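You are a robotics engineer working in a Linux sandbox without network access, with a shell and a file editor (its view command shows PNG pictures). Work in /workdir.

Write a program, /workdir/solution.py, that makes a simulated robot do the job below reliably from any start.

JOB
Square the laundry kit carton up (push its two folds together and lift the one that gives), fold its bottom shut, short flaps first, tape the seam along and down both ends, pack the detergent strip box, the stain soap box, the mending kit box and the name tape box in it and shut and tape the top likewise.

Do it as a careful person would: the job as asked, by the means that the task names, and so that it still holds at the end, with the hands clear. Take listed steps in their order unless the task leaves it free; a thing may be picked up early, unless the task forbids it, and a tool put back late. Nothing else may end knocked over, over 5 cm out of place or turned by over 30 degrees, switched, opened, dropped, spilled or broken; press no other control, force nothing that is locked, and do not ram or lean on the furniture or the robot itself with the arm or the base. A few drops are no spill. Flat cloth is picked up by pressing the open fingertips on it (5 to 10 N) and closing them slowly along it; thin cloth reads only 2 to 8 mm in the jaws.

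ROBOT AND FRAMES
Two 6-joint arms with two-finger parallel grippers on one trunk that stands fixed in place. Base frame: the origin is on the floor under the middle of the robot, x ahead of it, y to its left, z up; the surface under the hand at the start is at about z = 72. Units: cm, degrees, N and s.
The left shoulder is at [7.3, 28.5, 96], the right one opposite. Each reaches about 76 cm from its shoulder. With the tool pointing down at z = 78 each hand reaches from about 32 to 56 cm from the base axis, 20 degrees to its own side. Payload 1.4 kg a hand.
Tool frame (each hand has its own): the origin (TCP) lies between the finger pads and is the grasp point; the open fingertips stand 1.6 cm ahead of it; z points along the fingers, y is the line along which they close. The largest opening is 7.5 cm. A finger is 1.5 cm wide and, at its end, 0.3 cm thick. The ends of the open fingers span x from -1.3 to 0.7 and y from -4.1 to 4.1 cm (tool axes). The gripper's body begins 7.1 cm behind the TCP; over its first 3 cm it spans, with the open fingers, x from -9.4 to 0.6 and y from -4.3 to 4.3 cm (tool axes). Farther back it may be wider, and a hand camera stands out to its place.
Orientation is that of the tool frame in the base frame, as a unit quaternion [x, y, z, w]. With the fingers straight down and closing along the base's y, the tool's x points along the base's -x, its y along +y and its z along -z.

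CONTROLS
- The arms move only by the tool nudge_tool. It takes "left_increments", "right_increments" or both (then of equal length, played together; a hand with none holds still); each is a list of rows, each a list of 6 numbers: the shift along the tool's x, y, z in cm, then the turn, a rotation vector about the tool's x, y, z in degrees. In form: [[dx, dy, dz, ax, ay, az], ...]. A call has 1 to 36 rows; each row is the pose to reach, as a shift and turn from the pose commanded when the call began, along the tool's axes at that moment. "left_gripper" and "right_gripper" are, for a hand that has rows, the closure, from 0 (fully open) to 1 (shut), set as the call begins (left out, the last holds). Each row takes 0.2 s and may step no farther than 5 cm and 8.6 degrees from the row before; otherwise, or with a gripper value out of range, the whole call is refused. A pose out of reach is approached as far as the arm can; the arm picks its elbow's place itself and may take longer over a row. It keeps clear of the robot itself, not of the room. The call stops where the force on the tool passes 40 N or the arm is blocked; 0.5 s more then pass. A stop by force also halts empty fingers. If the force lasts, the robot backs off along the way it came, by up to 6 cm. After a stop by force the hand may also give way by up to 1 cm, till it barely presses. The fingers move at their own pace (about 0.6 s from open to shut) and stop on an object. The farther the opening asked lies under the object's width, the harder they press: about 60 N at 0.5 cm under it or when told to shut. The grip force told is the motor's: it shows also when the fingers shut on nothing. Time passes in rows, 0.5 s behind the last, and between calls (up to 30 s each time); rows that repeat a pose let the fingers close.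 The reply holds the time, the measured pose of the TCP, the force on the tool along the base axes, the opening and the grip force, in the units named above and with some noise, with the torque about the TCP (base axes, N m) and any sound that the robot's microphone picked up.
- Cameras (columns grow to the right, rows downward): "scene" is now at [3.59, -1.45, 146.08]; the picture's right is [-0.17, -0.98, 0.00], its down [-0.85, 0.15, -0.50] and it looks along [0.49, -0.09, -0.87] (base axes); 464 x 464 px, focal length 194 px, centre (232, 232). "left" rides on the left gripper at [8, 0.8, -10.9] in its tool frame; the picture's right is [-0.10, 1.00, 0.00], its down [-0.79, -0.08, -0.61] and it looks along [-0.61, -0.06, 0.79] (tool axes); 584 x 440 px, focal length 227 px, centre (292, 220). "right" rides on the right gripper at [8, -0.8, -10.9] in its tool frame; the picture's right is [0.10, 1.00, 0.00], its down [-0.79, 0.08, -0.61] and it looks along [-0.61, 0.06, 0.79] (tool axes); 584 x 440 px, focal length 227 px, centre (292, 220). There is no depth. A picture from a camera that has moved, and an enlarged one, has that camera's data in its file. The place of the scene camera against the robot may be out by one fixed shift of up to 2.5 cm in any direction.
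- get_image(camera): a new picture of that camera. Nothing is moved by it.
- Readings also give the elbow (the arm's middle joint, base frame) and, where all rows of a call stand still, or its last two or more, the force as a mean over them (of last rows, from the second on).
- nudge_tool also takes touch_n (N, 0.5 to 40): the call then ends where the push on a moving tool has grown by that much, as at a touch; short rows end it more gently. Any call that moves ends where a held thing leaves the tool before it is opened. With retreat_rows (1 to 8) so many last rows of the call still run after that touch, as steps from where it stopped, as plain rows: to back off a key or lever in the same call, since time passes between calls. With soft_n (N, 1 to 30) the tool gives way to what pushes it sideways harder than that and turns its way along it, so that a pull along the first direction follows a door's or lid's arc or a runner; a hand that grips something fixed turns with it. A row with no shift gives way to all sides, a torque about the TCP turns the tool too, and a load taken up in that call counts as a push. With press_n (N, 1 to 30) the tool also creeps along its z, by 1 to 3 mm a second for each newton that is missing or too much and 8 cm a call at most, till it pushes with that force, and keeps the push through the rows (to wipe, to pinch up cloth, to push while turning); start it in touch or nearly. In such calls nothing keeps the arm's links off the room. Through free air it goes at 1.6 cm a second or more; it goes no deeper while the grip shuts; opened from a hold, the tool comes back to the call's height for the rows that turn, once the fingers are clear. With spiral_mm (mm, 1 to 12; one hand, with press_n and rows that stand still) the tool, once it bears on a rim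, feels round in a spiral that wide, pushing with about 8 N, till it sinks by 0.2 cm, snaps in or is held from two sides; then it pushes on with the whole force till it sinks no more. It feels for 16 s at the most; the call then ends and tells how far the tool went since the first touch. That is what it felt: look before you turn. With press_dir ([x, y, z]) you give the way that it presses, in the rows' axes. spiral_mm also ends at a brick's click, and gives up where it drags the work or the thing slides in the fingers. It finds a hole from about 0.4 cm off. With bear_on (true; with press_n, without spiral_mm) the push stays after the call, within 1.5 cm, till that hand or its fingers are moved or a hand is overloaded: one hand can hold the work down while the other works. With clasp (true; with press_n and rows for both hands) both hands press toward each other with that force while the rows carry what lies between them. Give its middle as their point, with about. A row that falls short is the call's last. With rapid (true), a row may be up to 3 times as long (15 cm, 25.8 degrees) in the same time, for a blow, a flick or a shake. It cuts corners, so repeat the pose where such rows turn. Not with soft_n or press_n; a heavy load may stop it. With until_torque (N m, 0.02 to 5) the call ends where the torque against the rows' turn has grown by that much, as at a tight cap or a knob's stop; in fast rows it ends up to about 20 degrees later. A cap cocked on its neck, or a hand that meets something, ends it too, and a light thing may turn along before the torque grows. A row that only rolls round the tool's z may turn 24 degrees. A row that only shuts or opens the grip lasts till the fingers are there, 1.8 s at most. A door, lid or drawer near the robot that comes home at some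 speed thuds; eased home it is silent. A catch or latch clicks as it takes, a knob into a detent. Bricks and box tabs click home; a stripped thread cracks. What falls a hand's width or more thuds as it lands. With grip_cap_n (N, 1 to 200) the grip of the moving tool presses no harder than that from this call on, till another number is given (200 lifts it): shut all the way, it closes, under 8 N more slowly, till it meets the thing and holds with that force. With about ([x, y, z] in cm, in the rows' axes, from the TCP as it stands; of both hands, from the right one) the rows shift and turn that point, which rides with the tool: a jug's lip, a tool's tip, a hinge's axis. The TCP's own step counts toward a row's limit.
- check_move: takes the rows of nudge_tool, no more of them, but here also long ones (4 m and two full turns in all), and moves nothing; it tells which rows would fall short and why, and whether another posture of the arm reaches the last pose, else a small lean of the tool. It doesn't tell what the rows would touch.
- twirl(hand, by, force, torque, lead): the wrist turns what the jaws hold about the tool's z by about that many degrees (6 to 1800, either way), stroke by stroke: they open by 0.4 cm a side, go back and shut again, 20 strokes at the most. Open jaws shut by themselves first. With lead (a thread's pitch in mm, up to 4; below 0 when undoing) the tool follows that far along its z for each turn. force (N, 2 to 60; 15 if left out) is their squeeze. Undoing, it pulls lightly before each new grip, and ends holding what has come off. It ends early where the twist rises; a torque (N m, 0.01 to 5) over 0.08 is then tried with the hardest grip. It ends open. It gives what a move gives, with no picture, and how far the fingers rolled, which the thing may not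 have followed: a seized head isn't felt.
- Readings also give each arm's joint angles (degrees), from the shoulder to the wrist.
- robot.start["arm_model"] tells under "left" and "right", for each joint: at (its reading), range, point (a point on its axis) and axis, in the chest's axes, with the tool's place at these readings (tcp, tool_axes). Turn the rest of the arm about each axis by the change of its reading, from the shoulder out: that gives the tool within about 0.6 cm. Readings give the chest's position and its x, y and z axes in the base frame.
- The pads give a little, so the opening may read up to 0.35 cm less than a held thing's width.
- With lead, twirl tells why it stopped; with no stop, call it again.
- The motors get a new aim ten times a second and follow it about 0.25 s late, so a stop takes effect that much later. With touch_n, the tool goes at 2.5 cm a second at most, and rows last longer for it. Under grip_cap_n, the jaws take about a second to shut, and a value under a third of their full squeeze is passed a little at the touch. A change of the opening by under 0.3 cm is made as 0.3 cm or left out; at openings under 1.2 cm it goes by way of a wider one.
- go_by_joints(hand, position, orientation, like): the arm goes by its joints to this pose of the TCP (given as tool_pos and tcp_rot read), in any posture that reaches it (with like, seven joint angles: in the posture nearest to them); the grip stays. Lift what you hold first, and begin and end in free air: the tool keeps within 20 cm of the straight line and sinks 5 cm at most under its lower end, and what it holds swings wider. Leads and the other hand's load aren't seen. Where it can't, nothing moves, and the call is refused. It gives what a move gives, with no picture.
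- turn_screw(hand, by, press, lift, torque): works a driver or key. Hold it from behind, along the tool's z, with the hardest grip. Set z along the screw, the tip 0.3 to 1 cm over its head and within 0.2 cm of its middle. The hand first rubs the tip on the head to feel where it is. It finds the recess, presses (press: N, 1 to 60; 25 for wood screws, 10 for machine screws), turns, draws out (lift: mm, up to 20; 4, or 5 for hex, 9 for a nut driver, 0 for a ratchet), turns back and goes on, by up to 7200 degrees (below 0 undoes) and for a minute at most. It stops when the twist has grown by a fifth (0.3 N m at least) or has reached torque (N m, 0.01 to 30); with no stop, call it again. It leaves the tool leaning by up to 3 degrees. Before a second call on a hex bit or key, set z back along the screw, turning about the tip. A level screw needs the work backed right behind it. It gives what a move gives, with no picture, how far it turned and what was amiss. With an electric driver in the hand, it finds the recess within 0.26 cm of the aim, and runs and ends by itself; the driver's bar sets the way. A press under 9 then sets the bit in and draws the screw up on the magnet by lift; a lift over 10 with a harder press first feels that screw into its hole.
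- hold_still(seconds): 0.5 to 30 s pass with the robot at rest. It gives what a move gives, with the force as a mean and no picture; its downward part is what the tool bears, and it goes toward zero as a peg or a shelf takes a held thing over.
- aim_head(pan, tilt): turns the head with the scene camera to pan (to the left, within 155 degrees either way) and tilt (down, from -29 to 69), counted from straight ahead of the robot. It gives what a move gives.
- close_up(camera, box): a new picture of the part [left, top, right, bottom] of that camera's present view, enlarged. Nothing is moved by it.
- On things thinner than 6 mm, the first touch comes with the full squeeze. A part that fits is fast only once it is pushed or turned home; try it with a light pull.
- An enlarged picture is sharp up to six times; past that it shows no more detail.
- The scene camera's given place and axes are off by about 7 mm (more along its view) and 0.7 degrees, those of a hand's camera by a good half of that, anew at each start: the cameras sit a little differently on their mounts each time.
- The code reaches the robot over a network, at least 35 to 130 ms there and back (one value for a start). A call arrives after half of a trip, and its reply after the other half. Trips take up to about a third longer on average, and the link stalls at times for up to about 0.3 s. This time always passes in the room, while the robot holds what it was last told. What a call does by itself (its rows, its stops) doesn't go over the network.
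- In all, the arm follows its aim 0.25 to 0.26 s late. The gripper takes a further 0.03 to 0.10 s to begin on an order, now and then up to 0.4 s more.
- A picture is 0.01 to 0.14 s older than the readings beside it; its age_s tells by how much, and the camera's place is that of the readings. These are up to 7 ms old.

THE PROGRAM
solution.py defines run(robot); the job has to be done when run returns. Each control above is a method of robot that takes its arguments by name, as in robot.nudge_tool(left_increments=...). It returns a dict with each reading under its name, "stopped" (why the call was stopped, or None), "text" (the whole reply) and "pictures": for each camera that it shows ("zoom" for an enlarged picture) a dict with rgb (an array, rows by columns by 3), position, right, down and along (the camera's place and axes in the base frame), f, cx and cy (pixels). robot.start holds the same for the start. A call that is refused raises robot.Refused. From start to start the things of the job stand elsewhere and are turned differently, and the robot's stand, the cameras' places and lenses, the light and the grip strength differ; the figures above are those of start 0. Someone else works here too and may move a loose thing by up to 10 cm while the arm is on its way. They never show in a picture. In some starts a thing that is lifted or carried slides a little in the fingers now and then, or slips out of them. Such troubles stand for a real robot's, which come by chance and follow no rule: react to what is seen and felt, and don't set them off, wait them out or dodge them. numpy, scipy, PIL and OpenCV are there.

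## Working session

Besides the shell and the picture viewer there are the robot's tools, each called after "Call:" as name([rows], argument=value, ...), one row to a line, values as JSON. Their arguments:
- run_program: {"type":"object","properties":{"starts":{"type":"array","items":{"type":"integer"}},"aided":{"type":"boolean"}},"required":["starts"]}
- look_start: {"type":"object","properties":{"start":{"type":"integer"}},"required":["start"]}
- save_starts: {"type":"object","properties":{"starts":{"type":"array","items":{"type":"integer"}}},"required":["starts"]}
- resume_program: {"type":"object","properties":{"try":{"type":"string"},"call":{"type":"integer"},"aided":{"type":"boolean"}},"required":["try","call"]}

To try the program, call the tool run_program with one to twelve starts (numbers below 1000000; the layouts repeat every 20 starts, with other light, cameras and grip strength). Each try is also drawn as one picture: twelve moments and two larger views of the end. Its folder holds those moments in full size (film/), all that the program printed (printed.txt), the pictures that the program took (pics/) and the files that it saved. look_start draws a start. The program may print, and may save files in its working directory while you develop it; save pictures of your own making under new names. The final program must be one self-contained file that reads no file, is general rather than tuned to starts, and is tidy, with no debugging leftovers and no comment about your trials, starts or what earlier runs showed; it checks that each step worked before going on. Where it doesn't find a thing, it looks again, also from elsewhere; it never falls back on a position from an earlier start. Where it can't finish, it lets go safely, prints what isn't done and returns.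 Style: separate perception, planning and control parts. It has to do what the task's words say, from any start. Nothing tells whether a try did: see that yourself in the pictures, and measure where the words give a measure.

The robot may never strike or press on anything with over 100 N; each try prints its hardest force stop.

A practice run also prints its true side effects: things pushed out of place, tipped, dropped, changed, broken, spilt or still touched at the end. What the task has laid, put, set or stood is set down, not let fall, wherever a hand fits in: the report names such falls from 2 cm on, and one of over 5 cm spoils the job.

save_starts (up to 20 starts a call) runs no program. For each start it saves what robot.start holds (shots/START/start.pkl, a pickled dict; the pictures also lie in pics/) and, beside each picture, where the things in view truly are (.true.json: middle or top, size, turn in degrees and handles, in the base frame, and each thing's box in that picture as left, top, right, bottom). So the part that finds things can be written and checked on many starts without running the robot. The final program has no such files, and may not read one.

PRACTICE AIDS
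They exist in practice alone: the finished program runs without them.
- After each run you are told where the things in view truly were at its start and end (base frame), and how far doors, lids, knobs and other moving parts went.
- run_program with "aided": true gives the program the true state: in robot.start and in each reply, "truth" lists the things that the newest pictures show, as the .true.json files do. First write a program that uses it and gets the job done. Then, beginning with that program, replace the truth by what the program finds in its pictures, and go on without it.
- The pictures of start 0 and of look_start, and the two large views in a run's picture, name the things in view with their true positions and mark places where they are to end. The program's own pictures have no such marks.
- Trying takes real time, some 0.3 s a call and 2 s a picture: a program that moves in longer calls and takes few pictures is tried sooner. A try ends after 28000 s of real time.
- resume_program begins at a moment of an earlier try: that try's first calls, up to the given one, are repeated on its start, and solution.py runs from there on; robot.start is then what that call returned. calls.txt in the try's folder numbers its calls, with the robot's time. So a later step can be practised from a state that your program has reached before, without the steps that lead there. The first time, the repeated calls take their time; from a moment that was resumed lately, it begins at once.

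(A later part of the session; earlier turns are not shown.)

```bash
cd /workdir; cat lib/d_room.py lib/k_pack.py
```

```text
# ======================================================================================
# Planning: free space and routes
# ======================================================================================

class Block:
    """An obstacle: a box with a pose and half sizes."""

    def __init__(self, T, half):
        self.T, self.back, self.half = T, inv(T), np.asarray(half, float)

    def distance(self, balls):
        d = np.abs(apply(self.back, balls[..., :3])) - self.half
        outside = np.sqrt((np.maximum(d, 0) ** 2).sum(-1))
        return (outside + np.minimum(d.max(-1), 0) - balls[..., 3]).min(-1)


class Cluster:
    """An obstacle made of balls."""

    def __init__(self, balls):
        self.balls = balls

    def distance(self, balls):
        p, q = balls[..., :3], self.balls[:, :3]
        d = np.sqrt(np.maximum((p * p).sum(-1)[..., None] + (q * q).sum(-1) - 2 * p @ q.T, 0))
        return ((d - self.balls[:, 3]).min(-1) - balls[..., 3]).min(-1)


def apart(a, b):
    """The least distance between two sets of balls, posture by posture."""
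    d = np.linalg.norm(a[..., :, None, :3] - b[..., None, :, :3], axis=-1)
    return (d - a[..., :, None, 3] - b[..., None, :, 3]).min((-1, -2))


PLATFORM = Block(pose(p=[3, 0, 82.5]), [12.6, 43.6, 3.1])
MAST = Block(pose(p=[0, 0, 120]), [4, 4, 31])


def fences(board, margin=0.0):
    """The arms stay over the board: clear of the walls off its ends and of what stands behind it.

    A margin keeps them farther off the walls; one below zero lets them reach that much farther behind the board."""
    slope = pose(rot(Y, 17), [19.5 - min(margin, 0), 0, 0]) @ pose(p=[20, 0, 10])
    return [Block(board @ pose(p=[0, y, 30]), [150, 50 + max(margin, 0), 100]) for y in (106, -106)] + [Block(board @ slope, [20, 34, 18])]


def guarded(kin, q, balls):
    """How far a hand is from where the robot stops it at its own body; it takes the fingers for open."""
    hand = np.concatenate([placed(kin.forward(np.nan_to_num(q)), hand_balls(OPEN)), balls[..., HAND_BALLS:HAND_BALLS + 4, :]], -2)
    column = Cluster(np.array([[*kin.base, z, 6.0] for z in (88, 92, 96)]))
    upper_arm = 1.46 * balls[..., 31, :3] - 0.46 * balls[..., 30, :3]
    camera = np.linalg.norm(balls[..., HAND_BALLS - 1, :3] - upper_arm, axis=-1) - 5.2
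    return np.minimum(np.minimum(PLATFORM.distance(hand), column.distance(hand)), camera) - 1.0


def room(kin, q, opening=0.0, avoid=(), touch=(), load=None):
    """For postures, the least of: cm to any obstacle, and fifths of the degrees to a joint limit or to the wrist's dead point.

    The fingers' ends and the load may meet the board and what is named in `touch`."""
    balls = kin.balls(q, opening, load)
    bulk = balls[..., FINGER_ENDS:balls.shape[-2] - (0 if load is None else len(load)), :]
    limits = np.minimum(kin.margin(q), 70 - np.abs(np.nan_to_num(q)[..., 4] - kin.STRAIGHT[4]))
    least = np.minimum(limits / 5, (bulk[..., 2] - bulk[..., 3]).min(-1) - BOARD_Z + 1)
    least = np.minimum(least, guarded(kin, q, balls))
    for obstacle in (PLATFORM, MAST, *avoid):
        least = np.minimum(least, obstacle.distance(balls))
    for obstacle in touch:
        least = np.minimum(least, obstacle.distance(bulk) + 1)
    return least


def route(kin, start, goal, opening, avoid, load=None, over=None, wanted=3.0):
    """Postures through which an arm gets from start to goal in straight lines of its joints, and the room left.

    A load is kept near the point `over`, where it could be fetched if it slipped."""
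    ends = room(kin, np.array([start, goal]), opening, avoid, load=load)
    reach = np.array([0.7, 0.6, 0.5, 0.35, 0.35, 0.2])

    def rate(ways, steps):
        s = np.linspace(0, 1, steps + 1)[1:, None]
        q = np.concatenate([ways[:, i, None] * (1 - s) + ways[:, i + 1, None] * s for i in range(ways.shape[1] - 1)], 1)
        away = [np.linalg.norm((q - end) * reach, axis=-1) for end in (start, goal)]
        needed = np.minimum(wanted, np.minimum(*(e - 0.3 + 0.25 * np.maximum(d - 3, 0) for e, d in zip(ends, away))))
        lack = (needed - room(kin, q, opening, avoid, load=load)).max(1)
        legs = np.linalg.norm(np.diff(ways, axis=1) * reach, axis=-1)
        if over is not None:
            astray = np.linalg.norm((placed(kin.forward(q), load)[..., :3].mean(-2) - over) * (1, 1, 0.4), axis=-1)
            legs = legs * (1 + (astray.reshape(*legs.shape, steps) ** 2).mean(-1) / 60)
        return lack, legs.sum(1)

    best = straight = np.linspace(start, goal, 4)
    (lack,), (length,) = rate(best[None], 10)
    if lack <= 0 and over is None:
        return best[::3], wanted
    chance = np.random.default_rng(0)
    for spread in (0.5, 1.0, 1.0, 1.6, 0, 0) if over is None else (0.5, 1.0, 1.0, 0.6, 0.6, 0.3, 0.3, 0):
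        ways = np.tile(best, (60, 1, 1))
        if spread and (lack > 0 or over is not None):
            shake = (chance.normal(size=(60, 1, 6)) + chance.normal(size=(60, 2, 6)) * 0.6) * [14, 16, 16, 20, 14, 22]
            ways[:, 1:3] = np.clip(best[1:3] + shake * spread, kin.range[:, 0] + 16, kin.range[:, 1] - 16)
        else:
            ways += (straight - best) * chance.uniform(size=ways.shape) ** 3
        lacks, lengths = rate(ways, 10)
        costs = np.maximum(lacks, 0) * (60 if over is None else 300) + lengths
        i = np.argmin(costs)
        if costs[i] < max(lack, 0) * (60 if over is None else 300) + length:
            best, lack, length = ways[i], lacks[i], lengths[i]
    return best, wanted - max(lack, 0)


def variants(*axes):
    """All combinations of some lists of values, each with a cost that grows with how late its values are listed."""
    return [(0.2 * sum(i for i, _ in combination), tuple(value for _, value in combination))
            for combination in itertools.product(*map(enumerate, axes))]


def choose(kin, options, poses_of, opening=0.0, avoid=(), touch=(), load=None, enough=4.0):
    """Options (cost, choice) with their merit and postures, best first; merit is the room left less the cost."""
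    q = kin.solve(np.array([poses_of(*choice) for _, choice in options]))
    merit = np.full(len(options), -99.0)
    able = kin.margin(q).min(1) > -10
    if able.any():
        merit[able] = np.minimum(room(kin, q[able], opening, avoid, touch, load).min(1), enough)
    order = np.argsort(np.array([cost for cost, _ in options]) - merit)
    return [(merit[i] - options[i][0], merit[i], options[i][1], q[i]) for i in order]


def choose_pair(kins, ranked, opening=0.0, keep=14):
    """Of both hands' ranked options, the two that leave the most room, also to each other."""
    heads = [[(merit, left, choice, kin.balls(q, opening)) for merit, left, choice, q in options[:keep]]
             for kin, options in zip(kins, ranked)]
    pairs = []
    for a, b in itertools.product(*heads):
        free = apart(a[3], b[3]).min() - 0.5
        pairs.append((min(a[0], b[0], free) + 0.2 * (a[0] + b[0]) + 0.4 * min(free, 3.0), min(a[1], b[1], free), a[2], b[2]))
    return max(pairs, key=lambda pair: pair[0])[1:]


def vantages(kin, mount, lens, points, avoid, near=22.0, far=42.0, steep=60.0):
    """Postures from which a hand's camera sees some points, and how good each is; `lens` is a view of that camera."""
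    chance, n = np.random.default_rng(1), 9000
    azimuth, roll = chance.uniform(0, 2 * np.pi, (2, n, 1))
    rise, distance = np.radians(chance.uniform(30, 89, (n, 1))), chance.uniform(near, far, (n, 1))
    ray = np.hstack([np.cos(azimuth) * np.cos(rise), np.sin(azimuth) * np.cos(rise), -np.sin(rise)])
    side = unit(np.cross(ray, Z))
    side = side * np.cos(roll) + np.cross(ray, side) * np.sin(roll)
    T = np.tile(np.eye(4), (n, 1, 1))
    T[:, :3, :3] = np.stack([np.cross(side, ray), side, ray], -1) @ Rotation.from_rotvec(Y * chance.uniform(0.2, 0.45, (n, 1))).as_matrix()
    T[:, :3, 3] = points.mean(0) - ray * distance - T[:, :3, :3] @ mount[:3, 3]
    q = kin.solve(T)
    able = np.flatnonzero(kin.margin(q) > 10)
    able = able[room(kin, q[able], OPEN, avoid) > 2] if len(able) else able
    seen = np.array([np.mean(lens.look_up(lens.clear, lens.project(points, eye)) *
                             ~hidden(eye[:3, 3], points, PLATFORM.T[None], PLATFORM.half[None] + 1)) for eye in T[able] @ mount])
    merit = 10 * seen - 0.05 * np.abs(np.degrees(rise[able, 0]) - steep) - 0.04 * distance[able, 0]
    return q[able], merit + (np.minimum(room(kin, q[able], OPEN, avoid), 4.5) if len(able) else 0)


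class Packing(Taping):
    """Putting the packets into the carton: two rows and two layers, toward its far end."""
    FLOOR, SQUEEZE = 0.76, 14.0
    SLOTS = {'detergent strip box': (3.9, 0.0), 'stain soap box': (-4.0, 0.0),  # aside of the seam, and over the floor
             'mending kit box': (3.0, 2.8), 'name tape box': (-3.0, 3.0)}

    @staticmethod
    def hand_on(packet, off, lean, tilt=0.0):
        """The hand's pose in a packet's frame, its fingertips `off` ahead of the middle."""
        return tip_at(tool_down(0, lean, tilt), [off, 0, max(0.65, 2 * packet.half[2] - 1.9) + 0.7 * packet.half[1] * sin(abs(tilt))])

    @classmethod
    def hand_over(cls, packet, hold, up):
        """The hand's pose on its way down to a packet, which is as slanted as the hand is tilted."""
        return packet.foot @ shifted(cls.hand_on(packet, *hold), rot(X, hold[2]) @ Z * up)

    @staticmethod
    def gape(packet):
        return min(OPEN, 2 * packet.half[1] + 2.2)

    def picks(self, side, packet, leans, tilts, stiff=0.1):
        """The ranked ways (flip, off, lean, tilt) for a hand to take a packet; `stiff` is the cost of a degree of tilt."""
        def way(flip, *hold):
            return [self.hand_over(packet.changed(yaw=packet['yaw'] + flip), hold, up) for up in (0, 3, 6)]

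        options = [(abs(off) * 0.2 + abs(tilt) * stiff, (flip, off, lean, tilt))
                   for flip, off, lean, tilt in itertools.product((0, 180), (0, 1.3, -1.3, -2.6), leans, tilts)]
        return self.ranked(side, options, way, self.gape(packet), but=[packet])

    def stowing(self, carton, packet, off, lean, tilt, along):
        """The hand's poses from over the carton down to the packet's place in it."""
        aside, layer = self.SLOTS[packet.name]
        S, floor = shifted(self.seam(carton), -carton.rim * Z), self.FLOOR + layer
        way = []
        for share, height, pitch in ((0.3, 19.3, 10), (0.3, 14.5, 3), (0.5, 10.5, 0), (1, floor + 3.8, 0), (1, floor, 0)):
            R = rot(X, math.copysign(tilt, aside)) @ rot(Y, -pitch)
            lift = packet.half[1] * sin(tilt) + packet.half[0] * sin(pitch)
            way.append(S @ pose(R, [along, aside * share, height + lift]) @ self.hand_on(packet, off, lean))
        return way

    def stows(self, side, carton, packet):
        """The ranked ways (off, lean, tilt, along) for a hand to put a packet in."""
        T, half = carton.parts()
        options = [(0.25 * abs(along - 2.3) + 0.03 * tilt, (off, lean, tilt, along)) for off, lean, tilt, along in
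                   itertools.product((0, 1.3, -1.3, -2.6), (0, 6, 12, 18, 24), (8, 13, 18), np.arange(1.4, 4.0, 0.8))]
        return self.ranked(side, options, lambda *c: self.stowing(carton, packet, *c), 2 * packet.half[1] + 0.3, but=[self.carton, packet],
                           touch=[Block(T[i], half[i]) for i in range(8)])

    def plan_packing(self, side, packet):
        """The merit, the room left, and a pick and a stow that go together."""
        best = {}
        for stow in self.stows(side, self.carton, packet)[::-1]:
            best[stow[2][:2]] = stow
        pairs = [(min(pick[1] + 1, stow[1]) + 0.3 * (pick[0] + stow[0]) - 0.08 * abs(pick[2][2] - lean), min(pick[1], stow[1]), pick[2], stow[2])
                 for pick in self.picks(side, packet, range(-6, 34, 6), (0, 7, -7))
                 for (off, lean), stow in best.items() if off == pick[2][1] and abs(pick[2][2] - lean) <= 12]
        return max(pairs, key=lambda pair: pair[0])

    def packer(self, middle):
        """The hand that is nearer to the packets and to the carton's place."""
        places = np.array([middle] + [packet.foot[:2, 3] for packet in self.packets.values()])
        return min(self.arms, key=lambda side: np.linalg.norm(places - self.arms[side].kin.base, axis=1).sum())

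    def packing_spot(self):
        """The hand that packs, and the carton where that hand reaches into it and past it best."""
        middle, plans = self.work_place(), []
        flared = self.carton.changed(**dict(zip(Carton.UPPER, (-28, -15) * 2)))
        side = self.packer(middle)
        if side == 'left':
            places = [(middle[0] + x, middle[1] + y, yaw) for x, y, yaw in itertools.product((-1, 1.5), (3, 0, 6), (-28, -34, -22))]
        else:
            places = [(*apply(self.board.foot, [-1.5, y, 0])[:2], self.board['yaw'] + turn) for y in (0.5, 2) for turn in (6, 12)]
        for x, y, yaw in places:
            spot = flared.changed(x=x, y=y, yaw=yaw)
            rooms = [self.stows(side, spot, Packet(0, 0, 0, name))[0][1] for name in list(Packet.KINDS)[:2]]
            plans.append((min(*rooms, 2.0) + min(self.clearance(spot), 3.0) - 0.001 * len(plans), side, spot))
        return max(plans, key=lambda plan: plan[0])[1:]

    def find_packet(self, name):
        """Find a packet near where it was last known, whichever side of it is up; None if it is not there."""
        last, views = self.packets[name], []
        others = self.loose([last])
        for attempt in range(4):
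            side = min(self.arms, key=lambda side: np.linalg.norm(self.arms[side].kin.base - last.foot[:2, 3]) + 8 * (side == 'right'))
            points = apply(last.foot, CORNERS * (last.half + np.array([1, 1, 0]) * (5 + 4 * attempt)))
            taken = [view.posture for view in views if view.camera == side]
            fresh = self.look_from(side, points, unlike=taken, near=22 + 4 * attempt, far=36 + 5 * attempt), self.overview(points, 6 + 5 * attempt)
            views, fits = views[-2:] + [view for view in fresh if view is not None], []
            for up in (2, 1, 0):
                fits.append(fitted(Packet(last['x'], last['y'], last['yaw'], name, up), views, 12 + 7 * attempt, 90, others))
                if fits[0][1] > 0.62:
                    break
            found, rating = max(fits, key=lambda fit: fit[1])
            if rating > 0.55 - 0.05 * attempt:
                self.packets[name] = found
                return found
        return None

    def lies_inside(self, side, name):
        """Whether a hand's camera, held over the carton, sees a packet's colour through its opening."""
        S = self.seam()
        options = variants((15, 25, 5, 35), (2, 0, 4), (11, 9.5, 13))

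        def over(lean, along, up):
            return [S @ tip_at(tool_down(0, lean), [along, 0, up])]

        self.go(side, *over(*self.plan(side, options, over, -1.5, opening=OPEN, but=[self.carton])), OPEN, hold=2)
        view = self.view(side)
        opening = view.project(apply(S, [[x, y, 0] for x in np.arange(-10, 10, 0.3) for y in np.arange(-6.6, 6.7, 0.3)]))
        print('  inside', *[f'{100 * view.look_up(view.colour((c,)) * view.clear, opening).mean():.1f}' for _, c in Packet.KINDS.values()])
        return view.look_up(view.colour(Packet.KINDS[name][1:]) * view.clear, opening).mean() > 0.012

    def topple_packet(self, packet):
        """Push a packet that stands on edge over onto its face, toward where there is room."""
        def crowded(toward):
            landing = np.array([[*apply(packet.foot, [0, toward * packet.half[1:].sum(), 1]), packet.half[2]]])
            return max(0.0, 1 - min(other.distance(landing) for other in self.obstacles([packet])))

        self.topple(packet, packet.half[1], 2 * packet.half[2] - 1.0, crowded)

    def clear_work_place(self):
        """Bring the carton within reach, and put the packets aside if they leave it no good place."""
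        if self.carton['spread'] < 10 and self.bring_out():
            for name, packet in list(self.packets.items()):
                if self.crowding(packet, [Block(*self.carton.bounds())]):
                    self.find_packet(name)
        place = self.work_place(self.packets.values())
        if self.place_merit(self.work_place()) > self.place_merit(place, self.packets.values()) - 1.5:
            return
        for name in 2 * list(self.packets)[::-1]:
            if Block(*self.packets[name].bounds()).distance(np.array([[*place, BOARD_Z + 1, 14.0]])) < 0 and self.find_packet(name):
                with contextlib.suppress(Stuck):
                    self.relay(self.packets[name], self.packer(place), place)

    def take(self, side, packet, flip, *hold):
        """Grip a packet gently and lift it."""
        arm, packet = self.arms[side], packet.changed(yaw=packet['yaw'] + flip)
        T, self.packets[packet.name] = self.hand_over(packet, hold, 0), packet
        up = self.hand_over(packet, hold, 1)[:3, 3] - T[:3, 3]
        self.go(side, shifted(T, 5.5 * up), self.gape(packet))
        self.confirm(packet)
        self.servo(**{side: shifted(T, 3.2 * up)}, tries=1, speed=8)
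        self.move(**{side: shifted(arm.aim, -3.2 * up)}, speed=2.5, touch_n=7)
        if arm.tip[2] - apply(T, TIP)[2] < 0.9:
            self.move(**{side: arm.aim}, grip={side: 0.0}, grip_cap_n=self.SQUEEZE, hold=7)
        if abs(arm.width - 2 * packet.half[1]) > 0.7:
            self.release(side, OPEN, shifted(T, 7 * up))
            raise Upset(f'the {packet.name} was not gripped')
        centres = np.linspace(-1, 1, 3)[:, None] * (packet.half[0] - packet.half[1], 0, 0) + packet.half * Z
        arm.held, arm.hold = self.packets.pop(packet.name), inv(packet.foot) @ T
        arm.load = placed(inv(arm.hold), np.column_stack([centres, np.full(3, packet.half[1] + 0.5)]))
        self.move(**{side: shifted(arm.aim, 5 * up)}, speed=8)

    def set_down(self, side, packet):
        T = packet.foot @ self.arms[side].hold
        self.go(side, shifted(T, 4 * Z), speed=18)
        self.move(**{side: shifted(T, -1.5 * Z)}, speed=2.5, touch_n=5)
        self.packets[packet.name] = packet
        self.release(side, self.gape(packet), shifted(self.arms[side].aim, 6 * Z))

    def stow(self, side, packet, choice, short_of):
        """Lower the held packet to its place, or at most `short_of` cm short of it, and let go."""
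        arm, way = self.arms[side], self.stowing(self.carton, packet, *choice)
        self.go(side, way[0], speed=18)
        self.confirm(self.carton)
        self.servo(**{side: way[1]}, tries=1, speed=6)
        lag = arm.aim[:3, 3] - arm.pose[:3, 3]
        self.move(**{side: [shifted(T, lag) for T in way[2:-1] + [shifted(way[-1], -0.8 * Z)]]}, speed=2.5, touch_n=6)
        depth = arm.pose[2, 3] - way[-1][2, 3]
        print('  stow', np.array(choice), 'depth', round(depth, 1))
        rising = [T for T in way[::-1] if T[2, 3] > arm.pose[2, 3] + 1] or [way[0]]
        if depth > short_of:
            self.move(**{side: rising}, speed=8)
            raise Upset(f'something in the carton is in the way of the {packet.name}')
        self.packets[packet.name] = packet.changed(x=self.carton['x'], y=self.carton['y'])
        self.release(side, min(OPEN, arm.width + 1.0), rising)

    def free_spots(self, packet, avoid):
        """Places (cost, packet) on the board to put a packet down, off the gun's end of it."""
        spots = [packet.changed(x=x, y=y, yaw=yaw) for yaw in range(-90, 91, 30) for x, y, _ in
                 apply(self.board.foot, [[x, y, 0] for x in range(-12, 13, 2) for y in range(-12, 41, 2)])]
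        outline = (CORNERS[1::2, None] * packet.half * np.array([[1, 1, 1], [0, 1, 1], [0.5, 0, 1]])).reshape(-1, 3)
        balls = np.array([np.column_stack([apply(spot.foot, outline), np.zeros(len(outline))]) for spot in spots])
        free = np.min([thing.distance(balls) for thing in self.obstacles([packet]) + avoid], 0)
        return [(0.01 * math.dist(spot.foot[:2, 3], packet.foot[:2, 3]) + max(0.0, 3.5 - space), (spot,))
                for spot, space in zip(spots, free) if space > 1.0]

    def relay(self, packet, packer, away_from=None):
        """Move a packet to where the packing hand takes it better, or off a place where the carton will spin."""
        if packet.up != 2:
            return self.topple_packet(packet)
        picks = {(side, option[2][0], option[2][2] // 12): option for side in self.arms
                 for option in self.picks(side, packet, range(-12, 48, 6), (0, 8, -8), 0.05)[::-1] if option[1] > -0.6}
        spinning = [] if away_from is None else [Cluster(np.array([[*away_from, BOARD_Z + 1, 13.5]]))]

        def awkward(there):
            arm, (T, half) = there.foot[:2, 3] - self.arms[packer].kin.base, self.carton.bounds()
            return (abs(np.linalg.norm(arm) - 42) + 0.08 * abs(wrapped(there['yaw'] - heading(arm), 180)) + max(0.0, self.farthest(there) - 17)
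                    + 1.5 * self.crowding(there, self.bodies([packet]) + spinning + [Block(T, half + [3, 3, 0])]))

        if not picks:
            self.packets[packet.name] = self.shove(packet, awkward, (3, 6))
            return

        def merits(side, spots, *hold):
            T = self.hand_on(packet, *hold)
            ranked = self.ranked(side, spots, lambda spot: [spot.foot @ T, shifted(spot.foot @ T, 5 * Z)], self.gape(packet), but=[packet])
            return {spot: merit for merit, _, (spot,), _ in ranked}

        spots = self.free_spots(packet, spinning)
        handy, plans = merits(packer, spots, -1.3, 18), []
        if away_from is not None:
            handy = {spot: 16 - 0.25 * math.dist(spot.foot[:2, 3], self.arms[packer].kin.base) for spot in handy}
        for (side, *_), (merit, _, pick, _) in picks.items():
            for spot, put in merits(side, spots, *pick[1:]).items():
                plans.append((min(merit, put, handy[spot]) + 0.2 * (merit + put) + 0.7 * (side == packer), side, pick, spot))
        best, side, pick, spot = max(plans, key=lambda plan: plan[0])
        print('  relay', packet.name[:5], side, round(best, 1), pick, np.round(list(spot.values.values())))
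        self.take(side, packet, *pick)
        self.set_down(side, spot)

    def pack(self, name, side, spot):
        """Find a packet, bring it nearer if need be, and put it in the carton."""
        self.shift_to(spot['x'], spot['y'], self.carton['yaw'] + wrapped(spot['yaw'] - self.carton['yaw'], 180), (3.5, 10))
        for attempt in range(8):
            near = math.dist(self.packets[name].foot[:2, 3], self.carton.foot[:2, 3]) < 18
            inside = near and self.lies_inside(side, name)
            packet = None if inside else self.find_packet(name)
            if packet is None:
                if not (inside or self.lies_inside(side, name)):
                    raise Failed(f'the {name} is not found')
                del self.packets[name]
                return
            if packet.up != 2:
                self.topple_packet(packet)
                continue
            _, left, pick, stow = self.plan_packing(side, packet)
            print('  pack', name[:5], round(left, 1), pick)
            if left < -0.3 and attempt < 2 or left < -1.5:
                self.relay(packet, side)
            else:
                self.take(side, packet, *pick)
                self.stow(side, packet, stow, min(1.9 + 0.9 * self.upsets, 3.7))
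        raise Failed(f'the {name} is not packed')
```

```bash
cd /workdir; cat lib/f_cell.py
```

```text
# ======================================================================================
# The work cell: where things are, looking at them and moving among them
# ======================================================================================

class Cell(Rig):
    """The robot together with what it knows of its surroundings."""

    def __init__(self, robot):
        super().__init__(robot)
        self.board, self.carton, self.gun, self.packets = None, None, None, {}
        self.margin, self.upsets = 4.0, 0
        self.scene_error = np.zeros(6)
        self.casts = {camera: colour_cast(picture) for camera, picture in robot.start['pictures'].items()}
        self.lenses = {'scene': View(robot.start['pictures']['scene'])}
        for side, arm in self.arms.items():
            far_off = shifted(arm.pose, 200 * Z)
            own = limbs(arm.balls() + [0, 0, 200, 0])[:3]
            self.lenses[side] = View(robot.start['pictures'][side], own, far_off @ arm.mount)

    # ---- planning

    def loose(self, but=()):
        return [thing for thing in (self.carton, self.gun, *self.packets.values())
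                if thing is not None and not any(thing is skipped for skipped in but)]

    def bodies(self, but=()):
        return [Cluster(thing.balls()) if isinstance(thing, Gun) else Block(*thing.bounds()) for thing in self.loose(but)]

    def obstacles(self, but=()):
        return fences(self.board.foot, self.margin) + self.bodies(but)

    def ranked(self, side, options, way, opening=0.0, but=(), touch=(), avoid=(), load=None):
        arm, chance = self.arms[side], np.random.default_rng(self.upsets)
        options = [(cost + 0.5 * self.upsets * chance.uniform(), choice) for cost, choice in options]
        return choose(arm.kin, options, way, opening, self.obstacles(but) + list(avoid), touch, arm.load if load is None else load)

    def plan(self, side, options, way, least=-0.5, **limits):
        """The option for which the poses `way(*option)` leave one arm the most room."""
        _, left, choice, _ = self.ranked(side, options, way, **limits)[0]
        if left < least:
            raise Failed(f'the {side} arm has no room for its next move')
        return choice

    def rank_both(self, left, right, opening=0.0, **limits):
        """The room left and the best options for two arms at once; each is given as (options, way)."""
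        ranked = [self.ranked(side, *task, opening=opening, **limits) for side, task in (('left', left), ('right', right))]
        return choose_pair([self.left.kin, self.right.kin], ranked, opening)

    def plan_both(self, left, right, least=-0.5, **limits):
        left, *choices = self.rank_both(left, right, **limits)
        if left < least:
            raise Failed('the arms have no room for their next move')
        return choices

    # ---- moving

    def go(self, side, goal, opening=None, but=(), **options):
        """Take one hand to a pose through free air."""
        arm = self.arms[side]
        opening = opening if arm.load is None else None
        width = arm.width if opening is None else max(opening, arm.width)
        for _ in range(4):
            self.settle(side)
            start, end = arm.kin.solve(arm.aim), arm.kin.solve(goal)
            if arm.kin.margin(end) < -3:
                raise Failed(f'the {side} hand cannot reach where it is needed')
            avoid = self.obstacles(but) + [Block(self.board.foot, [60, 60, 0.01]), Cluster(self.other(side).balls())]
            over = apply(self.board.foot, [0, -25, 0]) if arm.load is not None and isinstance(arm.held, Gun) else None
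            postures, left = route(arm.kin, arm.q if np.isnan(start).any() else start, end, width, avoid, arm.load, over)
            needed = arm.kin.balls(np.linspace(arm.q, end, 5), width, arm.load)
            if (left < 0.5 or avoid[-1].distance(needed[-1]) < 1) and self.make_way(self.other(side).side, needed):
                continue
            why = self.follow(side, postures, goal, grip=None if opening is None else {side: opening}, **options)
            if not why:
                return
            if 'other' not in why or not self.make_way(self.other(side).side, needed, 10):
                if self.move(**{side: shifted(arm.pose, 3 * Z)}, speed=8):
                    self.get_free(side)
        raise Upset(f'the {side} arm is blocked')

    def get_free(self, side):
        """Take an arm that cannot go on to a near posture with more room."""
        arm = self.arms[side]
        q = arm.q + np.random.default_rng(self.upsets).normal(size=(600, 6)) * [8, 8, 10, 12, 14, 10]
        free = room(arm.kin, q, arm.width, self.obstacles() + [Cluster(self.other(side).balls())], load=arm.load)
        sinking = np.maximum(arm.pose[2, 3] - arm.kin.forward(q)[:, 2, 3], 0)
        for i in np.argsort(0.03 * np.abs(q - arm.q).sum(1) + sinking - np.minimum(free, 4))[:6]:
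            if self.jump(side, arm.kin.forward(q[i])):
                return

    def go_both(self, left, right, opening=None, **options):
        """Take both hands to their poses, together if the straight ways are free."""
        goals = {'left': left, 'right': right}
        for side in goals:
            self.settle(side)
        ways = {side: np.linspace(arm.kin.solve(arm.aim), arm.kin.solve(goals[side]), 24) for side, arm in self.arms.items()}
        balls = {side: arm.kin.balls(ways[side], OPEN, arm.load) for side, arm in self.arms.items()}
        rooms = [room(arm.kin, ways[side], OPEN, self.obstacles(), load=arm.load) for side, arm in self.arms.items()]
        if all(r.min() > min(2.5, r[0] - 0.3, r[-1] - 0.3) for r in rooms + [apart(balls['left'], balls['right']) - 1]):
            n = max(2, int(max(np.abs(way[-1] - way[0]).max() for way in ways.values()) / 5.5) + 2)
            rows = {side: list(arm.kin.forward(np.linspace(ways[side][0], ways[side][-1], n)[1:-1])) + [goals[side]]
                    for side, arm in self.arms.items()}
            grip = {side: opening for side, arm in self.arms.items() if opening is not None and arm.load is None}
            if not self.move(**rows, **{'speed': 22, 'spin': 42, 'grip': grip, **options}):
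                return
        first = max(self.arms, key=lambda side: apart(balls[side][-1], self.other(side).balls()))
        for side in (first, self.other(first).side):
            self.go(side, goals[side], opening, **options)

    def make_way(self, side, balls, wanted=5.0):
        """Move an idle arm off the space that the other one needs; True if it moved."""
        arm, needed = self.arms[side], Cluster(np.reshape(balls, (-1, 4)))
        if arm.busy or needed.distance(arm.balls()) > wanted - 1:
            return False
        self.settle(side)
        chance = np.random.default_rng(2)
        q = chance.uniform([-60, -45, 50, 10, 55, -60], [60, 30, 135, 78, 125, 60], (1500, 6))
        q[:, 0] += arm.kin.STRAIGHT[0] + 20 * arm.way * -arm.kin.signs[0]
        avoid = self.obstacles() + [Cluster(self.other(side).balls())]
        free = room(arm.kin, q, arm.width, avoid, load=arm.load)
        able = (free > 2) & (np.abs(arm.kin.solve(arm.kin.forward(q)) - q).max(1) < 1) & (arm.kin.forward(q)[:, 2, 3] < 125)
        q, free = q[able], free[able]
        if not len(q):
            return False
        merit = np.minimum(needed.distance(arm.kin.balls(q, arm.width, arm.load)), wanted + 2) + np.minimum(free, 4)
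        best = q[np.argmax(merit - 0.02 * np.abs(q - arm.q).sum(1))]
        return not self.follow(side, route(arm.kin, arm.q, best, arm.width, avoid, arm.load)[0], arm.kin.forward(best))

    # ---- looking

    def view_of(self, camera, picture):
        robot = []
        for side, arm in self.arms.items():
            balls = arm.balls()
            robot += limbs(balls)[:3 if side == camera else None] + ([] if arm.load is None else [balls[-len(arm.load):]])
        if camera == 'scene':
            view = View(picture, robot, corrected(camera_pose(picture), self.scene_error))
        else:
            view = View(picture, robot, self.arms[camera].pose @ self.arms[camera].mount)
            view.posture = self.arms[camera].q
        view.camera, view.cast = camera, self.casts[camera]
        return view

    def view(self, camera):
        return self.view_of(camera, self.call('get_image', camera=camera)['pictures'][camera])

    def overview(self, points, spare=6.0):
        """The part of the scene camera's picture round some points, enlarged; None if they lie outside it."""
        lens = self.lenses['scene']
        pixels = lens.project(points, corrected(lens.T, self.scene_error))
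        low, high = pixels.min(0), pixels.max(0)
        half = min(max((high - low).max() / 2 + spare * lens.scale(points.mean(0)), 45), lens.size.min() / 2)
        middle = np.clip((low + high) / 2, half, lens.size - half)
        if np.abs(middle - (low + high) / 2).max() > half:
            return None
        box = [int(n) for n in (*(middle - half), *(middle + half))]
        return self.view_of('scene', self.call('close_up', camera='scene', box=box)['pictures']['zoom'])

    def glance(self, shape, spare=6.0):
        """Views of a shape from where the cameras are now."""
        views, (T, half) = [self.overview(shape.corners(), spare)], shape.bounds()
        points = apply(T, np.vstack([CORNERS, 0.5 * CORNERS]) * half)
        for side, arm in self.arms.items():
            lens = self.lenses[side]
            if lens.look_up(lens.clear, lens.project(points, arm.pose @ arm.mount)).mean() > 0.25:
                views.append(self.view(side))
        return [view for view in views if view is not None]

    def vantage(self, side, points, unlike=(), avoid=(), **where):
        """A pose from which a hand sees the points, near its present one and unlike the given postures."""
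        arm = self.arms[side]
        q, merit = vantages(arm.kin, arm.mount, self.lenses[side], points, self.obstacles() + list(avoid), **where)
        if not len(q):
            return None
        merit -= 0.004 * np.abs(q - arm.q).sum(1)
        for taken in unlike:
            merit -= 4 * np.exp(-np.sum(((q - taken) / [22, 30, 30, 30, 22, 45]) ** 2, 1))
        return arm.kin.forward(q[np.argmax(merit)])

    def look_from(self, side, points, **where):
        other = self.other(side)
        T = self.vantage(side, points, avoid=[Cluster(other.balls() + [0, 0, 0, 1])], **where)
        if T is None:
            self.make_way(other.side, np.column_stack([points + 15 * Z, np.full(len(points), 10)]))
            T = self.vantage(side, points, avoid=[Cluster(other.balls())], **where)
        if T is not None:
            self.go(side, T, OPEN, hold=2)
        return self.view(side)

    def back_off(self, shape, elsewhere=False):
        """Take both hands to where they see a shape and do not hide it from the scene camera."""
        T, half = shape.bounds()
        points, eye = apply(T, CORNERS * (half + [2, 2, 0])), self.lenses['scene'].T[:3, 3]
        sight = Cluster(np.array([[*(T[:3, 3] * (1 - s) + eye * s), 9 * (1 - s)] for s in np.linspace(0.15, 0.8, 8)]))
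        goals, avoid = {}, [sight]
        for side in ('right', 'left'):
            arm = self.arms[side]
            goal = self.vantage(side, points, [arm.q] * elsewhere, avoid, near=30, far=52, steep=45)
            goals[side] = arm.aim if goal is None else goal
            avoid.append(Cluster(arm.kin.balls(arm.kin.solve(goals[side]), OPEN) + [0, 0, 0, 1]))
        self.go_both(**goals, hold=2)
        if min(self.left.width, self.right.width) < OPEN - 0.5:
            self.move(self.left.aim, self.right.aim, grip={side: OPEN for side, arm in self.arms.items() if arm.load is None}, hold=2)

    def watch(self, shape, elsewhere=False):
        self.back_off(shape, elsewhere)
        return self.glance(shape, 10)

    def confirm(self, thing):
        """Look once more just before touching a thing, in case someone has moved it."""
        views, others = self.glance(thing, 12), self.loose([thing])
        here = quality(thing, views, 0.7, others)
        if here < 0.75:
            found = search(search(thing, views, 11, 25, thing.SPACING * 1.3, others=others)[0], views, 1.5, 6, 0.5, others=others)[0]
            there = quality(found, views, 0.7, others)
            print('  confirm', thing.name, round(here, 2), round(there, 2), np.round(gap(found.foot, thing.foot), 1), len(views))
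            if gap(found.foot, thing.foot)[0] > 2 and there > max(here + 0.12, 0.5):
                thing.values.update(found.values)
                raise Upset(f'the {thing.name} has been moved')

    def patch(self, x, y, half_x, half_y, height=0.0):
        """Points over a part of the board."""
        return apply(self.board.foot, [[x + i * half_x, y + j * half_y, height] for i in (-1, 0, 1) for j in (-1, 0, 1)])

    def find_carton(self, expected, span=5.0, turn=12.0, instead=(), **doubts):
        """Look at the carton, from more places if need be, and fit it as expected or in another stance; returns the views."""
        self.carton, views, guesses = expected, [], [expected, *instead]
        if expected.limp:
            guesses[1:1], doubts = [expected.changed(spread=spread) for spread in (100, 112)], {**doubts, 'spread': 6}
        for attempt in range(3):
            views += self.watch(expected, elsewhere=attempt > 0)
            fits = []
            for guess in guesses:
                fits.append(fitted(guess, views, span + 5 * attempt, turn + 15 * attempt, self.loose([expected]), **doubts))
                if fits[-1][1] > 0.72:
                    break
            found, rating = max(fits, key=lambda fit: fit[1])
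            if rating > 0.5:
                self.carton = found
                return views
        raise Failed('the carton is not seen as it should be')

    # ---- the first survey

    def survey(self):
        """Find the board and the things on it, and calibrate the arms and cameras on them."""
        views = [self.view_of(camera, picture) for camera, picture in self.robot.start['pictures'].items()]
        carton = search(Carton(36, -12, 70, 'lying', spread=2), views, (22, 16), 50, 3, 2.5)[0]
        carton = search(carton, views, 4, 8, 1.5, 2)[0]
        board = search(Board(carton['x'], carton['y'], carton['yaw'] - 90), views, (8, 0), 24, 2, 2, [carton])[0]
        self.board, self.carton = board, Carton(carton['x'], carton['y'], carton['yaw'], 'stilts')
        self.gun = Gun(*apply(board.foot, [3, -33, 0])[:2], board['yaw'])
        views = []
        for side, places in (('right', ((0, 0, 14, 20), (0, 0, 12, 18), (0, 6, 14, 18), (0, -8, 14, 16), (0, -26, 15, 18))),
                             ('left', ((0, 0, 14, 20), (0, 0, 12, 18), (0, -3, 14, 18), (0, 12, 14, 16), (2, 30, 16, 16)))):
            for place in places:
                if side == 'right' and not views:
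                    self.make_way('left', np.column_stack([self.patch(-6, -6, 8, 10, 25), np.full(9, 8)]))
                taken = [view.posture for view in views if view.camera == side]
                views.append(self.look_from(side, self.patch(*place), unlike=taken, near=28, far=48))
        self.board, self.carton = self.calibrate(board, carton, views)
        self.margin = 0.0
        self.back_off(self.carton)
        self.calibrate_scene()
        self.gun = None
        views.append(self.view('scene'))
        self.gun = self.find(Gun(*apply(self.board.foot, [3, -30, 0])[:2], self.board['yaw']), 'right', (12, 14), 45, views)
        for name in Packet.KINDS:
            guess = Packet(*apply(self.board.foot, [3, 30, 0])[:2], self.board['yaw'], name)
            self.packets[name] = self.find(guess, 'left', (22, 18), 90, views[-3:])

    def find(self, guess, side, span, turn, views):
        """Find a thing in some views or, failing that, in fresh ones of one hand."""
        others = [thing for thing in self.loose() if thing.COLOURS != guess.COLOURS]
        found, best = guess, 0.0
        for attempt in range(4):
            fit, rating = fitted(guess, views, span, turn, others)
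            if rating > best:
                found, best = fit, rating
            if best > 0.5 or (attempt and best > 0.35):
                return found
            wide = guess.foot @ pose(p=[0, 0, 1]), np.append(np.broadcast_to(span, 2) * 0.7, 1)
            points = apply(wide[0], CORNERS * wide[1]) if attempt % 2 or best < 0.2 else found.corners()
            taken = [view.posture for view in views if view.camera == side]
            views = views[-2:] + [self.look_from(side, points, unlike=taken, near=24, far=44)]
        raise Failed(f'the {guess.name} is not found')

    def calibrate(self, board, carton, views):
        """Fit the joints' offsets, the cameras' mounts, the board and the carton to many views at once."""
        place = dict(x=5, y=5, yaw=8)
        spreads = np.tile([1.2, 1.5, 1.5, 3, 2, 2, 0.25, 0.25, 0.25, 0.3, 0.3, 0.3], 2)
        for _ in range(2):
            carton = search(carton, views, 12, 20, 2, 2)[0]
        board = search(board, views, (6, 8), 10, 1.5, 2, [carton])[0]
        for slack, reaches in ((4, (24, 20, 16, 12, 9, 6, 4)), (1, (12, 8, 6, 4, 3)), (1, (5, 3, 2, 2))):
            if slack == 1:
                aside = apply(inv(board.foot), carton.foot[:3, 3])[1]
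                centred = dict(zip('xy', apply(board.foot, [0, aside, 0])))
                board = search(board.changed(**centred), views, (0, 5), 0, 0.5, 0.5, [carton])[0]
            for view in views:
                points, axes, _ = self.arms[view.camera].kin.chain(view.posture)
                view.coupling = np.zeros((6, 24))
                own = view.coupling[:, :12] if view.camera == 'left' else view.coupling[:, 12:]
                own[:3, :6], own[3:, :6] = np.radians(np.cross(axes, view.T[:3, 3] - points)).T, axes.T
                own[:3, 6:9] = own[3:, 9:] = view.T[:3, :3]
                view.doubt = np.array([0.1, 0.1, 0.1, 0.25, 0.25, 0.25]) * slack
            (board, carton), common, _ = refine([board, carton], [place, place], views, reaches, common=spreads)
            for arm, own in zip((self.left, self.right), common.reshape(2, 12)):
                arm.calibrate(own[:6], pose(spun(own[9:]), own[6:9]))
                for view in views:
                    if view.camera == arm.side:
                        view.posture = view.posture + own[:6]
                        view.T = arm.kin.forward(view.posture) @ arm.mount
            spreads = spreads * 0.4
        for view in views:
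            view.doubt = View.DOUBT
        return board, carton

    def calibrate_scene(self):
        """Find how far the scene camera is off, from where it sees the board and the flat carton."""
        view = self.overview(self.carton.corners(), 25)
        seen = search(search(self.carton, [view], 6, 4, 1.2, 1.5)[0], [view], 1.2, 2, 0.4, 0.8)[0]
        guess = np.append(self.carton.foot[:3, 3] - seen.foot[:3, 3], [0, 0, 0])
        view.doubt = np.array([1.5, 1.5, 1.5, 0.7, 0.7, 0.7])
        self.scene_error = refine([self.board, self.carton], [{}, {}], [view], (10, 8, 6, 4, 3, 2), errors=guess)[2][0]
```

```bash
cd /workdir; cat lib/e_ctl.py; cat lib/m_job.py; cat dry.py
```

```text
# ======================================================================================
# Control
# ======================================================================================

class Failed(Exception):
    """A step could not be done."""


class Stuck(Failed):
    """No hand can get at a thing in the way that was meant."""


class Upset(Failed):
    """A step has to be begun afresh: a thing was moved, has slipped or was in the way."""


class Slip(Upset):
    """A held thing has left the fingers."""


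class Refusal(Upset):
    """The robot did not take a call."""


class Arm:
    """One arm's state. Its poses are the true ones: `offsets` is what its joints stand off their readings."""

    def __init__(self, side, start):
        self.side, self.way = side, 1 if side == 'left' else -1
        self.kin = Kinematics(start['arm_model'][side], np.array(start['chest position']))
        self.offsets, self.busy, self.astray = np.zeros(6), False, False
        self.held, self.hold, self.load = None, None, None  # the thing as it lay, the hand's pose on it, balls that fill it
        self.read(start)
        self.aim = self.pose.copy()
        self.mount = inv(self.pose) @ camera_pose(start['pictures'][side])

    def offset(self, T, sign):
        q = self.kin.solve(T)
        moved = self.kin.forward(np.nan_to_num(q) + sign * self.offsets)
        return np.where(np.isnan(q).any(-1)[..., None, None], T, moved)

    def calibrate(self, offsets, mount):
        aim, now = self.offset(np.array([self.aim, self.pose]), -1)
        self.kin.range = self.kin.range + offsets[:, None]
        self.offsets, self.q, self.mount = self.offsets + offsets, self.q + offsets, self.mount @ mount
        self.aim, self.pose = self.offset(np.array([aim, now]), 1)

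    def read(self, reply):
        s = self.side
        self.pose = self.offset(pose(Rotation.from_quat(reply[s + '_tcp_rot']).as_matrix(), reply[s + '_tool_pos']), 1)
        self.force = np.array(reply[s + '_wrist_force'], float)
        self.width = reply[s + '_width']
        self.q = np.array(reply[s + '_joint angles'])[Kinematics.USED] + self.offsets

    @property
    def tip(self):
        return apply(self.pose, TIP)

    def balls(self):
        return self.kin.balls(self.q, self.width, self.load)


class Rig:
    """The robot, commanded by absolute poses."""

    def __init__(self, robot):
        self.robot = robot
        self.left, self.right = Arm('left', robot.start), Arm('right', robot.start)
        self.arms = {'left': self.left, 'right': self.right}
        self.reply = robot.start
        self.heard = []

    def other(self, side):
        return self.right if side == 'left' else self.left

    def call(self, name, **arguments):
        try:
            reply = getattr(self.robot, name)(**arguments)
        except self.robot.Refused as refusal:
            raise Refusal(f'a call was refused ({refusal})') from None
        if 'left_tool_pos' in reply:
            self.reply = reply
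            for arm in self.arms.values():
                arm.read(reply)
        if reply.get('heard'):
            self.heard.append(str(reply['heard']))
        return reply

    def jump(self, side, aim):
        """Send an arm in free air to a near pose by its joints; False if that is refused."""
        arm = self.arms[side]
        told = arm.offset(aim, -1)
        try:
            self.call('go_by_joints', hand=side, position=told[:3, 3].tolist(),
                      orientation=Rotation.from_matrix(told[:3, :3]).as_quat().tolist(), like=self.reply[side + '_joint angles'])
        except Refusal:
            return False
        arm.aim, arm.astray = aim, False
        return True

    def settle(self, side):
        """After a stop, tell an arm in free air its aim afresh, so that the steps that follow count from a known pose."""
        arm = self.arms[side]
        if arm.astray or (arm.load is None and gap(arm.aim, arm.pose)[0] > 2.2):
            if not self.jump(side, arm.kin.reachable(shifted(arm.pose, 0.5 * Z))):
                arm.aim = arm.pose.copy()

    def wait(self, seconds):
        self.call('hold_still', seconds=seconds)

    def move(self, left=None, right=None, speed=15.0, spin=35.0, grip=None, hold=0, **options):
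        """Run the hands through their waypoints together; returns why it stopped early, or None."""
        paths = {side: [self.arms[side].aim, *self.arms[side].kin.reachable(np.reshape(way, (-1, 4, 4)))]
                 for side, way in (('left', left), ('right', right)) if way is not None}
        legs = max(len(path) for path in paths.values())
        paths = {side: path + [path[-1]] * (legs - len(path)) for side, path in paths.items()}
        rows = {side: [] for side in paths}
        for i in range(1, legs):
            gaps = [gap(path[i - 1], path[i]) for path in paths.values()]
            n = max(1, math.ceil(max(max(d / min(0.2 * speed, 4.5), a / min(0.2 * spin, 8.0)) for d, a in gaps) - 1e-6))
            for side, path in paths.items():
                rows[side] += [between(path[i - 1], path[i], (k + 1) / n) for k in range(n)]
        rows = {side: way + [way[-1]] * hold for side, way in rows.items()}
        total = len(next(iter(rows.values())))
        size = math.ceil(total / math.ceil(total / 36))
        for first in range(0, total, size):
            why = self.play({side: way[first:first + size] for side, way in rows.items()}, grip or {}, options)
            if why:
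                return why
        return None

    def reach(self, **arguments):
        """A move that has to get through."""
        if self.move(**arguments):
            raise Upset('an arm was held up')

    def play(self, rows, grip, options):
        arguments = dict(options)
        for side, way in rows.items():
            told = self.arms[side].offset(np.array([self.arms[side].aim] + way), -1)
            for i in range(1, len(told)):
                excess = max(np.divide(gap(told[i - 1], told[i]), (4.9, 8.5)))
                if excess > 1:
                    told[i] = between(told[i - 1], told[i], 1 / excess)
                    way[i - 1] = self.arms[side].offset(told[i], 1)
            steps = inv(told[0]) @ told[1:]
            arguments[side + '_increments'] = np.hstack([steps[:, :3, 3], rotvec(steps[:, :3, :3])]).round(3).tolist()
            if side in grip:
                arguments[side + '_gripper'] = float(np.clip(1 - grip[side] / OPEN, 0, 1))
        reply = self.call('nudge_tool', **arguments)
        short = [key for key in reply if 'out of reach' in key]
        if short:
            self.wait(0.6)
        for side, way in rows.items():
            arm = self.arms[side]
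            if any(side in key for key in short):
                arm.aim, arm.astray = arm.pose.copy(), True
            elif reply['stopped']:
                arm.aim, arm.astray = self.aim_after_stop(arm, [arm.aim] + way, reply['stopped']), True
            else:
                arm.aim = way[-1]
        for arm in self.arms.values():
            gone = f'({arm.side} hand): the held thing left' in str(reply['stopped'])
            if arm.load is not None and (gone or arm.width < 1.0):
                arm.load = None
                raise Slip(f'the {arm.held.name} has slipped out of the fingers')
        return reply['stopped'] or (str(reply[short[0]]) if short else None)

    @staticmethod
    def aim_after_stop(arm, rows, why):
        """After a touch the command lies on the rows, as far along as the tool got; else it lies at the tool."""
        if "on the row's line" not in why:
            return arm.pose.copy()
        last = min(int(re.search(r'row (\d+)', why).group(1)), len(rows) - 1)
        near = [between(rows[i], rows[i + 1], s) for i in range(max(0, last - 4), last) for s in np.linspace(0, 1, 21)]
        return min(near, key=lambda T: np.hypot(*np.multiply(gap(T, arm.pose), (1, 0.1))))

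    def servo(self, left=None, right=None, tries=3, within=0.3, limit=22.0, sideways=False, **options):
        """Bring the soft arms to poses by adding their present lag to the command; True when they got there."""
        goals = {side: T for side, T in (('left', left), ('right', right)) if T is not None}
        for _ in range(tries):
            aims = {}
            for side, T in goals.items():
                arm = self.arms[side]
                lag = arm.aim[:3, 3] - arm.pose[:3, 3]
                if sideways:
                    lag[2] = np.clip(lag[2], -0.8, 1.2)
                aims[side] = pose(arm.aim[:3, :3] @ arm.pose[:3, :3].T @ T[:3, :3], T[:3, 3] + lag)
            if self.move(**aims, **options):
                return False
            misses = [self.arms[side].tip - apply(T, TIP) for side, T in goals.items()]
            if max(np.linalg.norm(miss[:2] if sideways else miss) for miss in misses) < within:
                return True
            if max(np.linalg.norm(self.arms[side].force) for side in goals) > limit:
                break
        return False

    def march(self, left=None, right=None, limit=16.0):
        """Push through waypoints one by one, making up for the arms' lag; False if that took too much force."""
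        ways = {side: way for side, way in (('left', left), ('right', right)) if way is not None}
        for goals in zip(*ways.values()):
            self.servo(**dict(zip(ways, goals)), tries=2, within=0.6, limit=limit, sideways=True, speed=4)
            if self.reply['stopped'] or max(np.linalg.norm(self.arms[side].force) for side in ways) > limit:
                return False
        return True

    def follow(self, side, postures, goal, **options):
        """Move one arm along straight lines of its joints to a pose."""
        kin, way = self.arms[side].kin, []
        for a, b in zip(postures, postures[1:]):
            way += list(kin.forward(np.linspace(a, b, int(np.abs(b - a).max() / 5.5) + 2)[1:]))
        return self.move(**{side: way[:-1] + [goal]}, **{'speed': 22, 'spin': 42, **options})


# ======================================================================================
# The job
# ======================================================================================

class Job(Packing):
    """The steps in their order, each begun afresh after an upset."""

    def __init__(self, robot):
        super().__init__(robot)
        self.home = None
        self.steps = [('find the things', self.begin),
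                      ('clear a place to work', self.clear_work_place),
                      ('square the carton up', self.square_up),
                      ('stand it on its top flaps', self.stand),
                      ('fold the bottom shut', lambda: self.fold_shut(False)),
                      ('tape the bottom', self.tape),
                      ('turn the carton over', lambda: self.turn_over(self.work_place())),
                      ('pack the four boxes', self.fill),
                      ('fold the top shut', lambda: self.fold_shut(True)),
                      ('tape the top', self.tape),
                      ('put the tape gun back', self.finish)]

    def persist(self, step, *arguments):
        upsets = 0
        for attempt in range(12):
            self.upsets = upsets
            try:
                if attempt:
                    self.let_go()
                    self.find_again()
                return step(*arguments)
            except Upset as upset:
                print(f'{upset}; trying again')
                upsets += not isinstance(upset, Slip)
            if upsets == 6:
                break
        raise Failed('it went wrong too often')

    def let_go(self):
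        """Lift the hands, and put what they hold back where they took it."""
        self.move(*(shifted(arm.pose, 5 * Z * (arm.busy or arm.held is not None)) for arm in self.arms.values()), speed=8)
        self.margin = max(self.margin, 0.0)
        for arm in self.arms.values():
            arm.busy, arm.astray = False, True
        for side, arm in self.arms.items():
            thing = arm.held
            if thing is not None and arm.load is not None:
                try:
                    self.lay_gun(thing) if isinstance(thing, Gun) else self.set_down(side, thing)
                except Upset as upset:
                    print(upset)
            if arm.held is not None:
                below = (arm.pose @ inv(arm.hold))[:, 3]
                if isinstance(thing, Gun):
                    self.gun = Gun(*below[:2], thing['yaw'], Gun.ON_BACK)
                else:
                    self.packets[thing.name] = thing.changed(x=below[0], y=below[1])
                self.release(side, OPEN, arm.aim)

    def find_again(self):
        if self.carton.stance == 'lying' and not self.carton['short+']:
            self.find_tube(self.carton, 10, 20)
        else:
            self.find_carton(self.carton, 8, 20)

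    def begin(self):
        self.survey()
        self.home = self.gun.changed()

    def stand(self):
        if self.carton['spread'] < 80:
            self.square_up()
        self.stand_up(self.work_place())

    def tape(self):
        spot = self.taping_spot()
        rack = self.gun_place(spot)
        if self.carton.stance == 'upright':
            rack = self.gun.changed()
        yaw = self.carton['yaw'] + wrapped(spot['yaw'] - self.carton['yaw'], 180)
        print('  tape', round(spot['x']), round(spot['y']), spot['yaw'], np.round(self.taping_room(spot)[0], 1), np.round(list(rack.values.values())))
        for turn in (0, -180):
            self.persist(self.tape_end, spot, yaw + turn, rack)

    def fill(self):
        side, spot = self.packing_spot()
        print('  fill', side, round(spot['x']), round(spot['y']), spot['yaw'])
        if max(self.carton['short+'], self.carton['short-']) > -15:
            self.persist(self.open_wide, spot.foot[:2, 3] if side == 'left' else self.work_place(), spot['yaw'])
        for name in Packet.KINDS:
            if name in self.packets:
                self.persist(self.pack, name, side, spot)

    def finish(self):
        place = self.resting_place(self.home)
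        self.move_gun(place, min(12.0, 27 - gap(place.frame, self.home.frame)[1]))
        self.find_carton(self.carton)
        points = np.vstack([thing.corners() for thing in self.loose()])
        for side in self.arms:
            self.make_way(side, np.column_stack([points, np.zeros(len(points))]), 11)

    def work(self):
        try:
            while self.steps:
                self.persist(self.steps[0][1])
                del self.steps[0]
        except Failed as failure:
            print(f'Stopped: {failure}. Not done: ' + '; '.join(name for name, _ in self.steps) + '.')
            self.let_go()
exec(open('/workdir/off.py').read())
for f in sorted(glob.glob('/workdir/lib/[g-m]_*.py')): exec(open(f).read())
def layout(s,cls):
    class R: start=pickle.load(open(f'/workdir/shots/{s}/start.pkl','rb'))
    T={}
    for k in (s,s+20):
      for f in glob.glob(f'/workdir/shots/{k}/pics/*.true.json'):
        j=json.load(open(f)); j=j if isinstance(j,list) else j.get('things',j)
        for t in j: T[t['name']]=t
    g=cls(R); b=T['black work board']; g.board=Board(*b['centre'][:2],b['yaw']+90); g.margin=0
    g.gun=Gun(*apply(g.board.foot,[4.05,-32.05,0])[:2],g.board['yaw'])
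    g.packets={n:Packet(*T[n]['centre'][:2],T[n]['yaw'],n) for n in Packet.KINDS if n in T}
    x,y,_=apply(g.board.foot,[-1,1,0]); g.carton=Carton(x,y,g.board['yaw']+90,'lying')
    return g
def state(run,n):
    src=open('/workdir/lib/dbg.py').read(); exec(src[src.index('def flat(o)'):src.index('def mark(')],globals())
    d=glob.glob(f'/workdir/runs/{run}*')[0]
    class R: start=pickle.load(open(f"/workdir/shots/{int(d.split('start')[1])%40}/start.pkl",'rb'))
    g=Job(R); S=pickle.load(open(d+'/state.pkl','rb')); n=max(k for k in S if k<=n)
    g.__dict__.update(unflat(pickle.loads(S[n]))); g.left,g.right=g.arms['left'],g.arms['right']; g.upsets=0; [(o.values.setdefault("pitch",0.),o.values.setdefault("rise",0.)) for o in (g.gun,g.home) if o is not None]; return g
```

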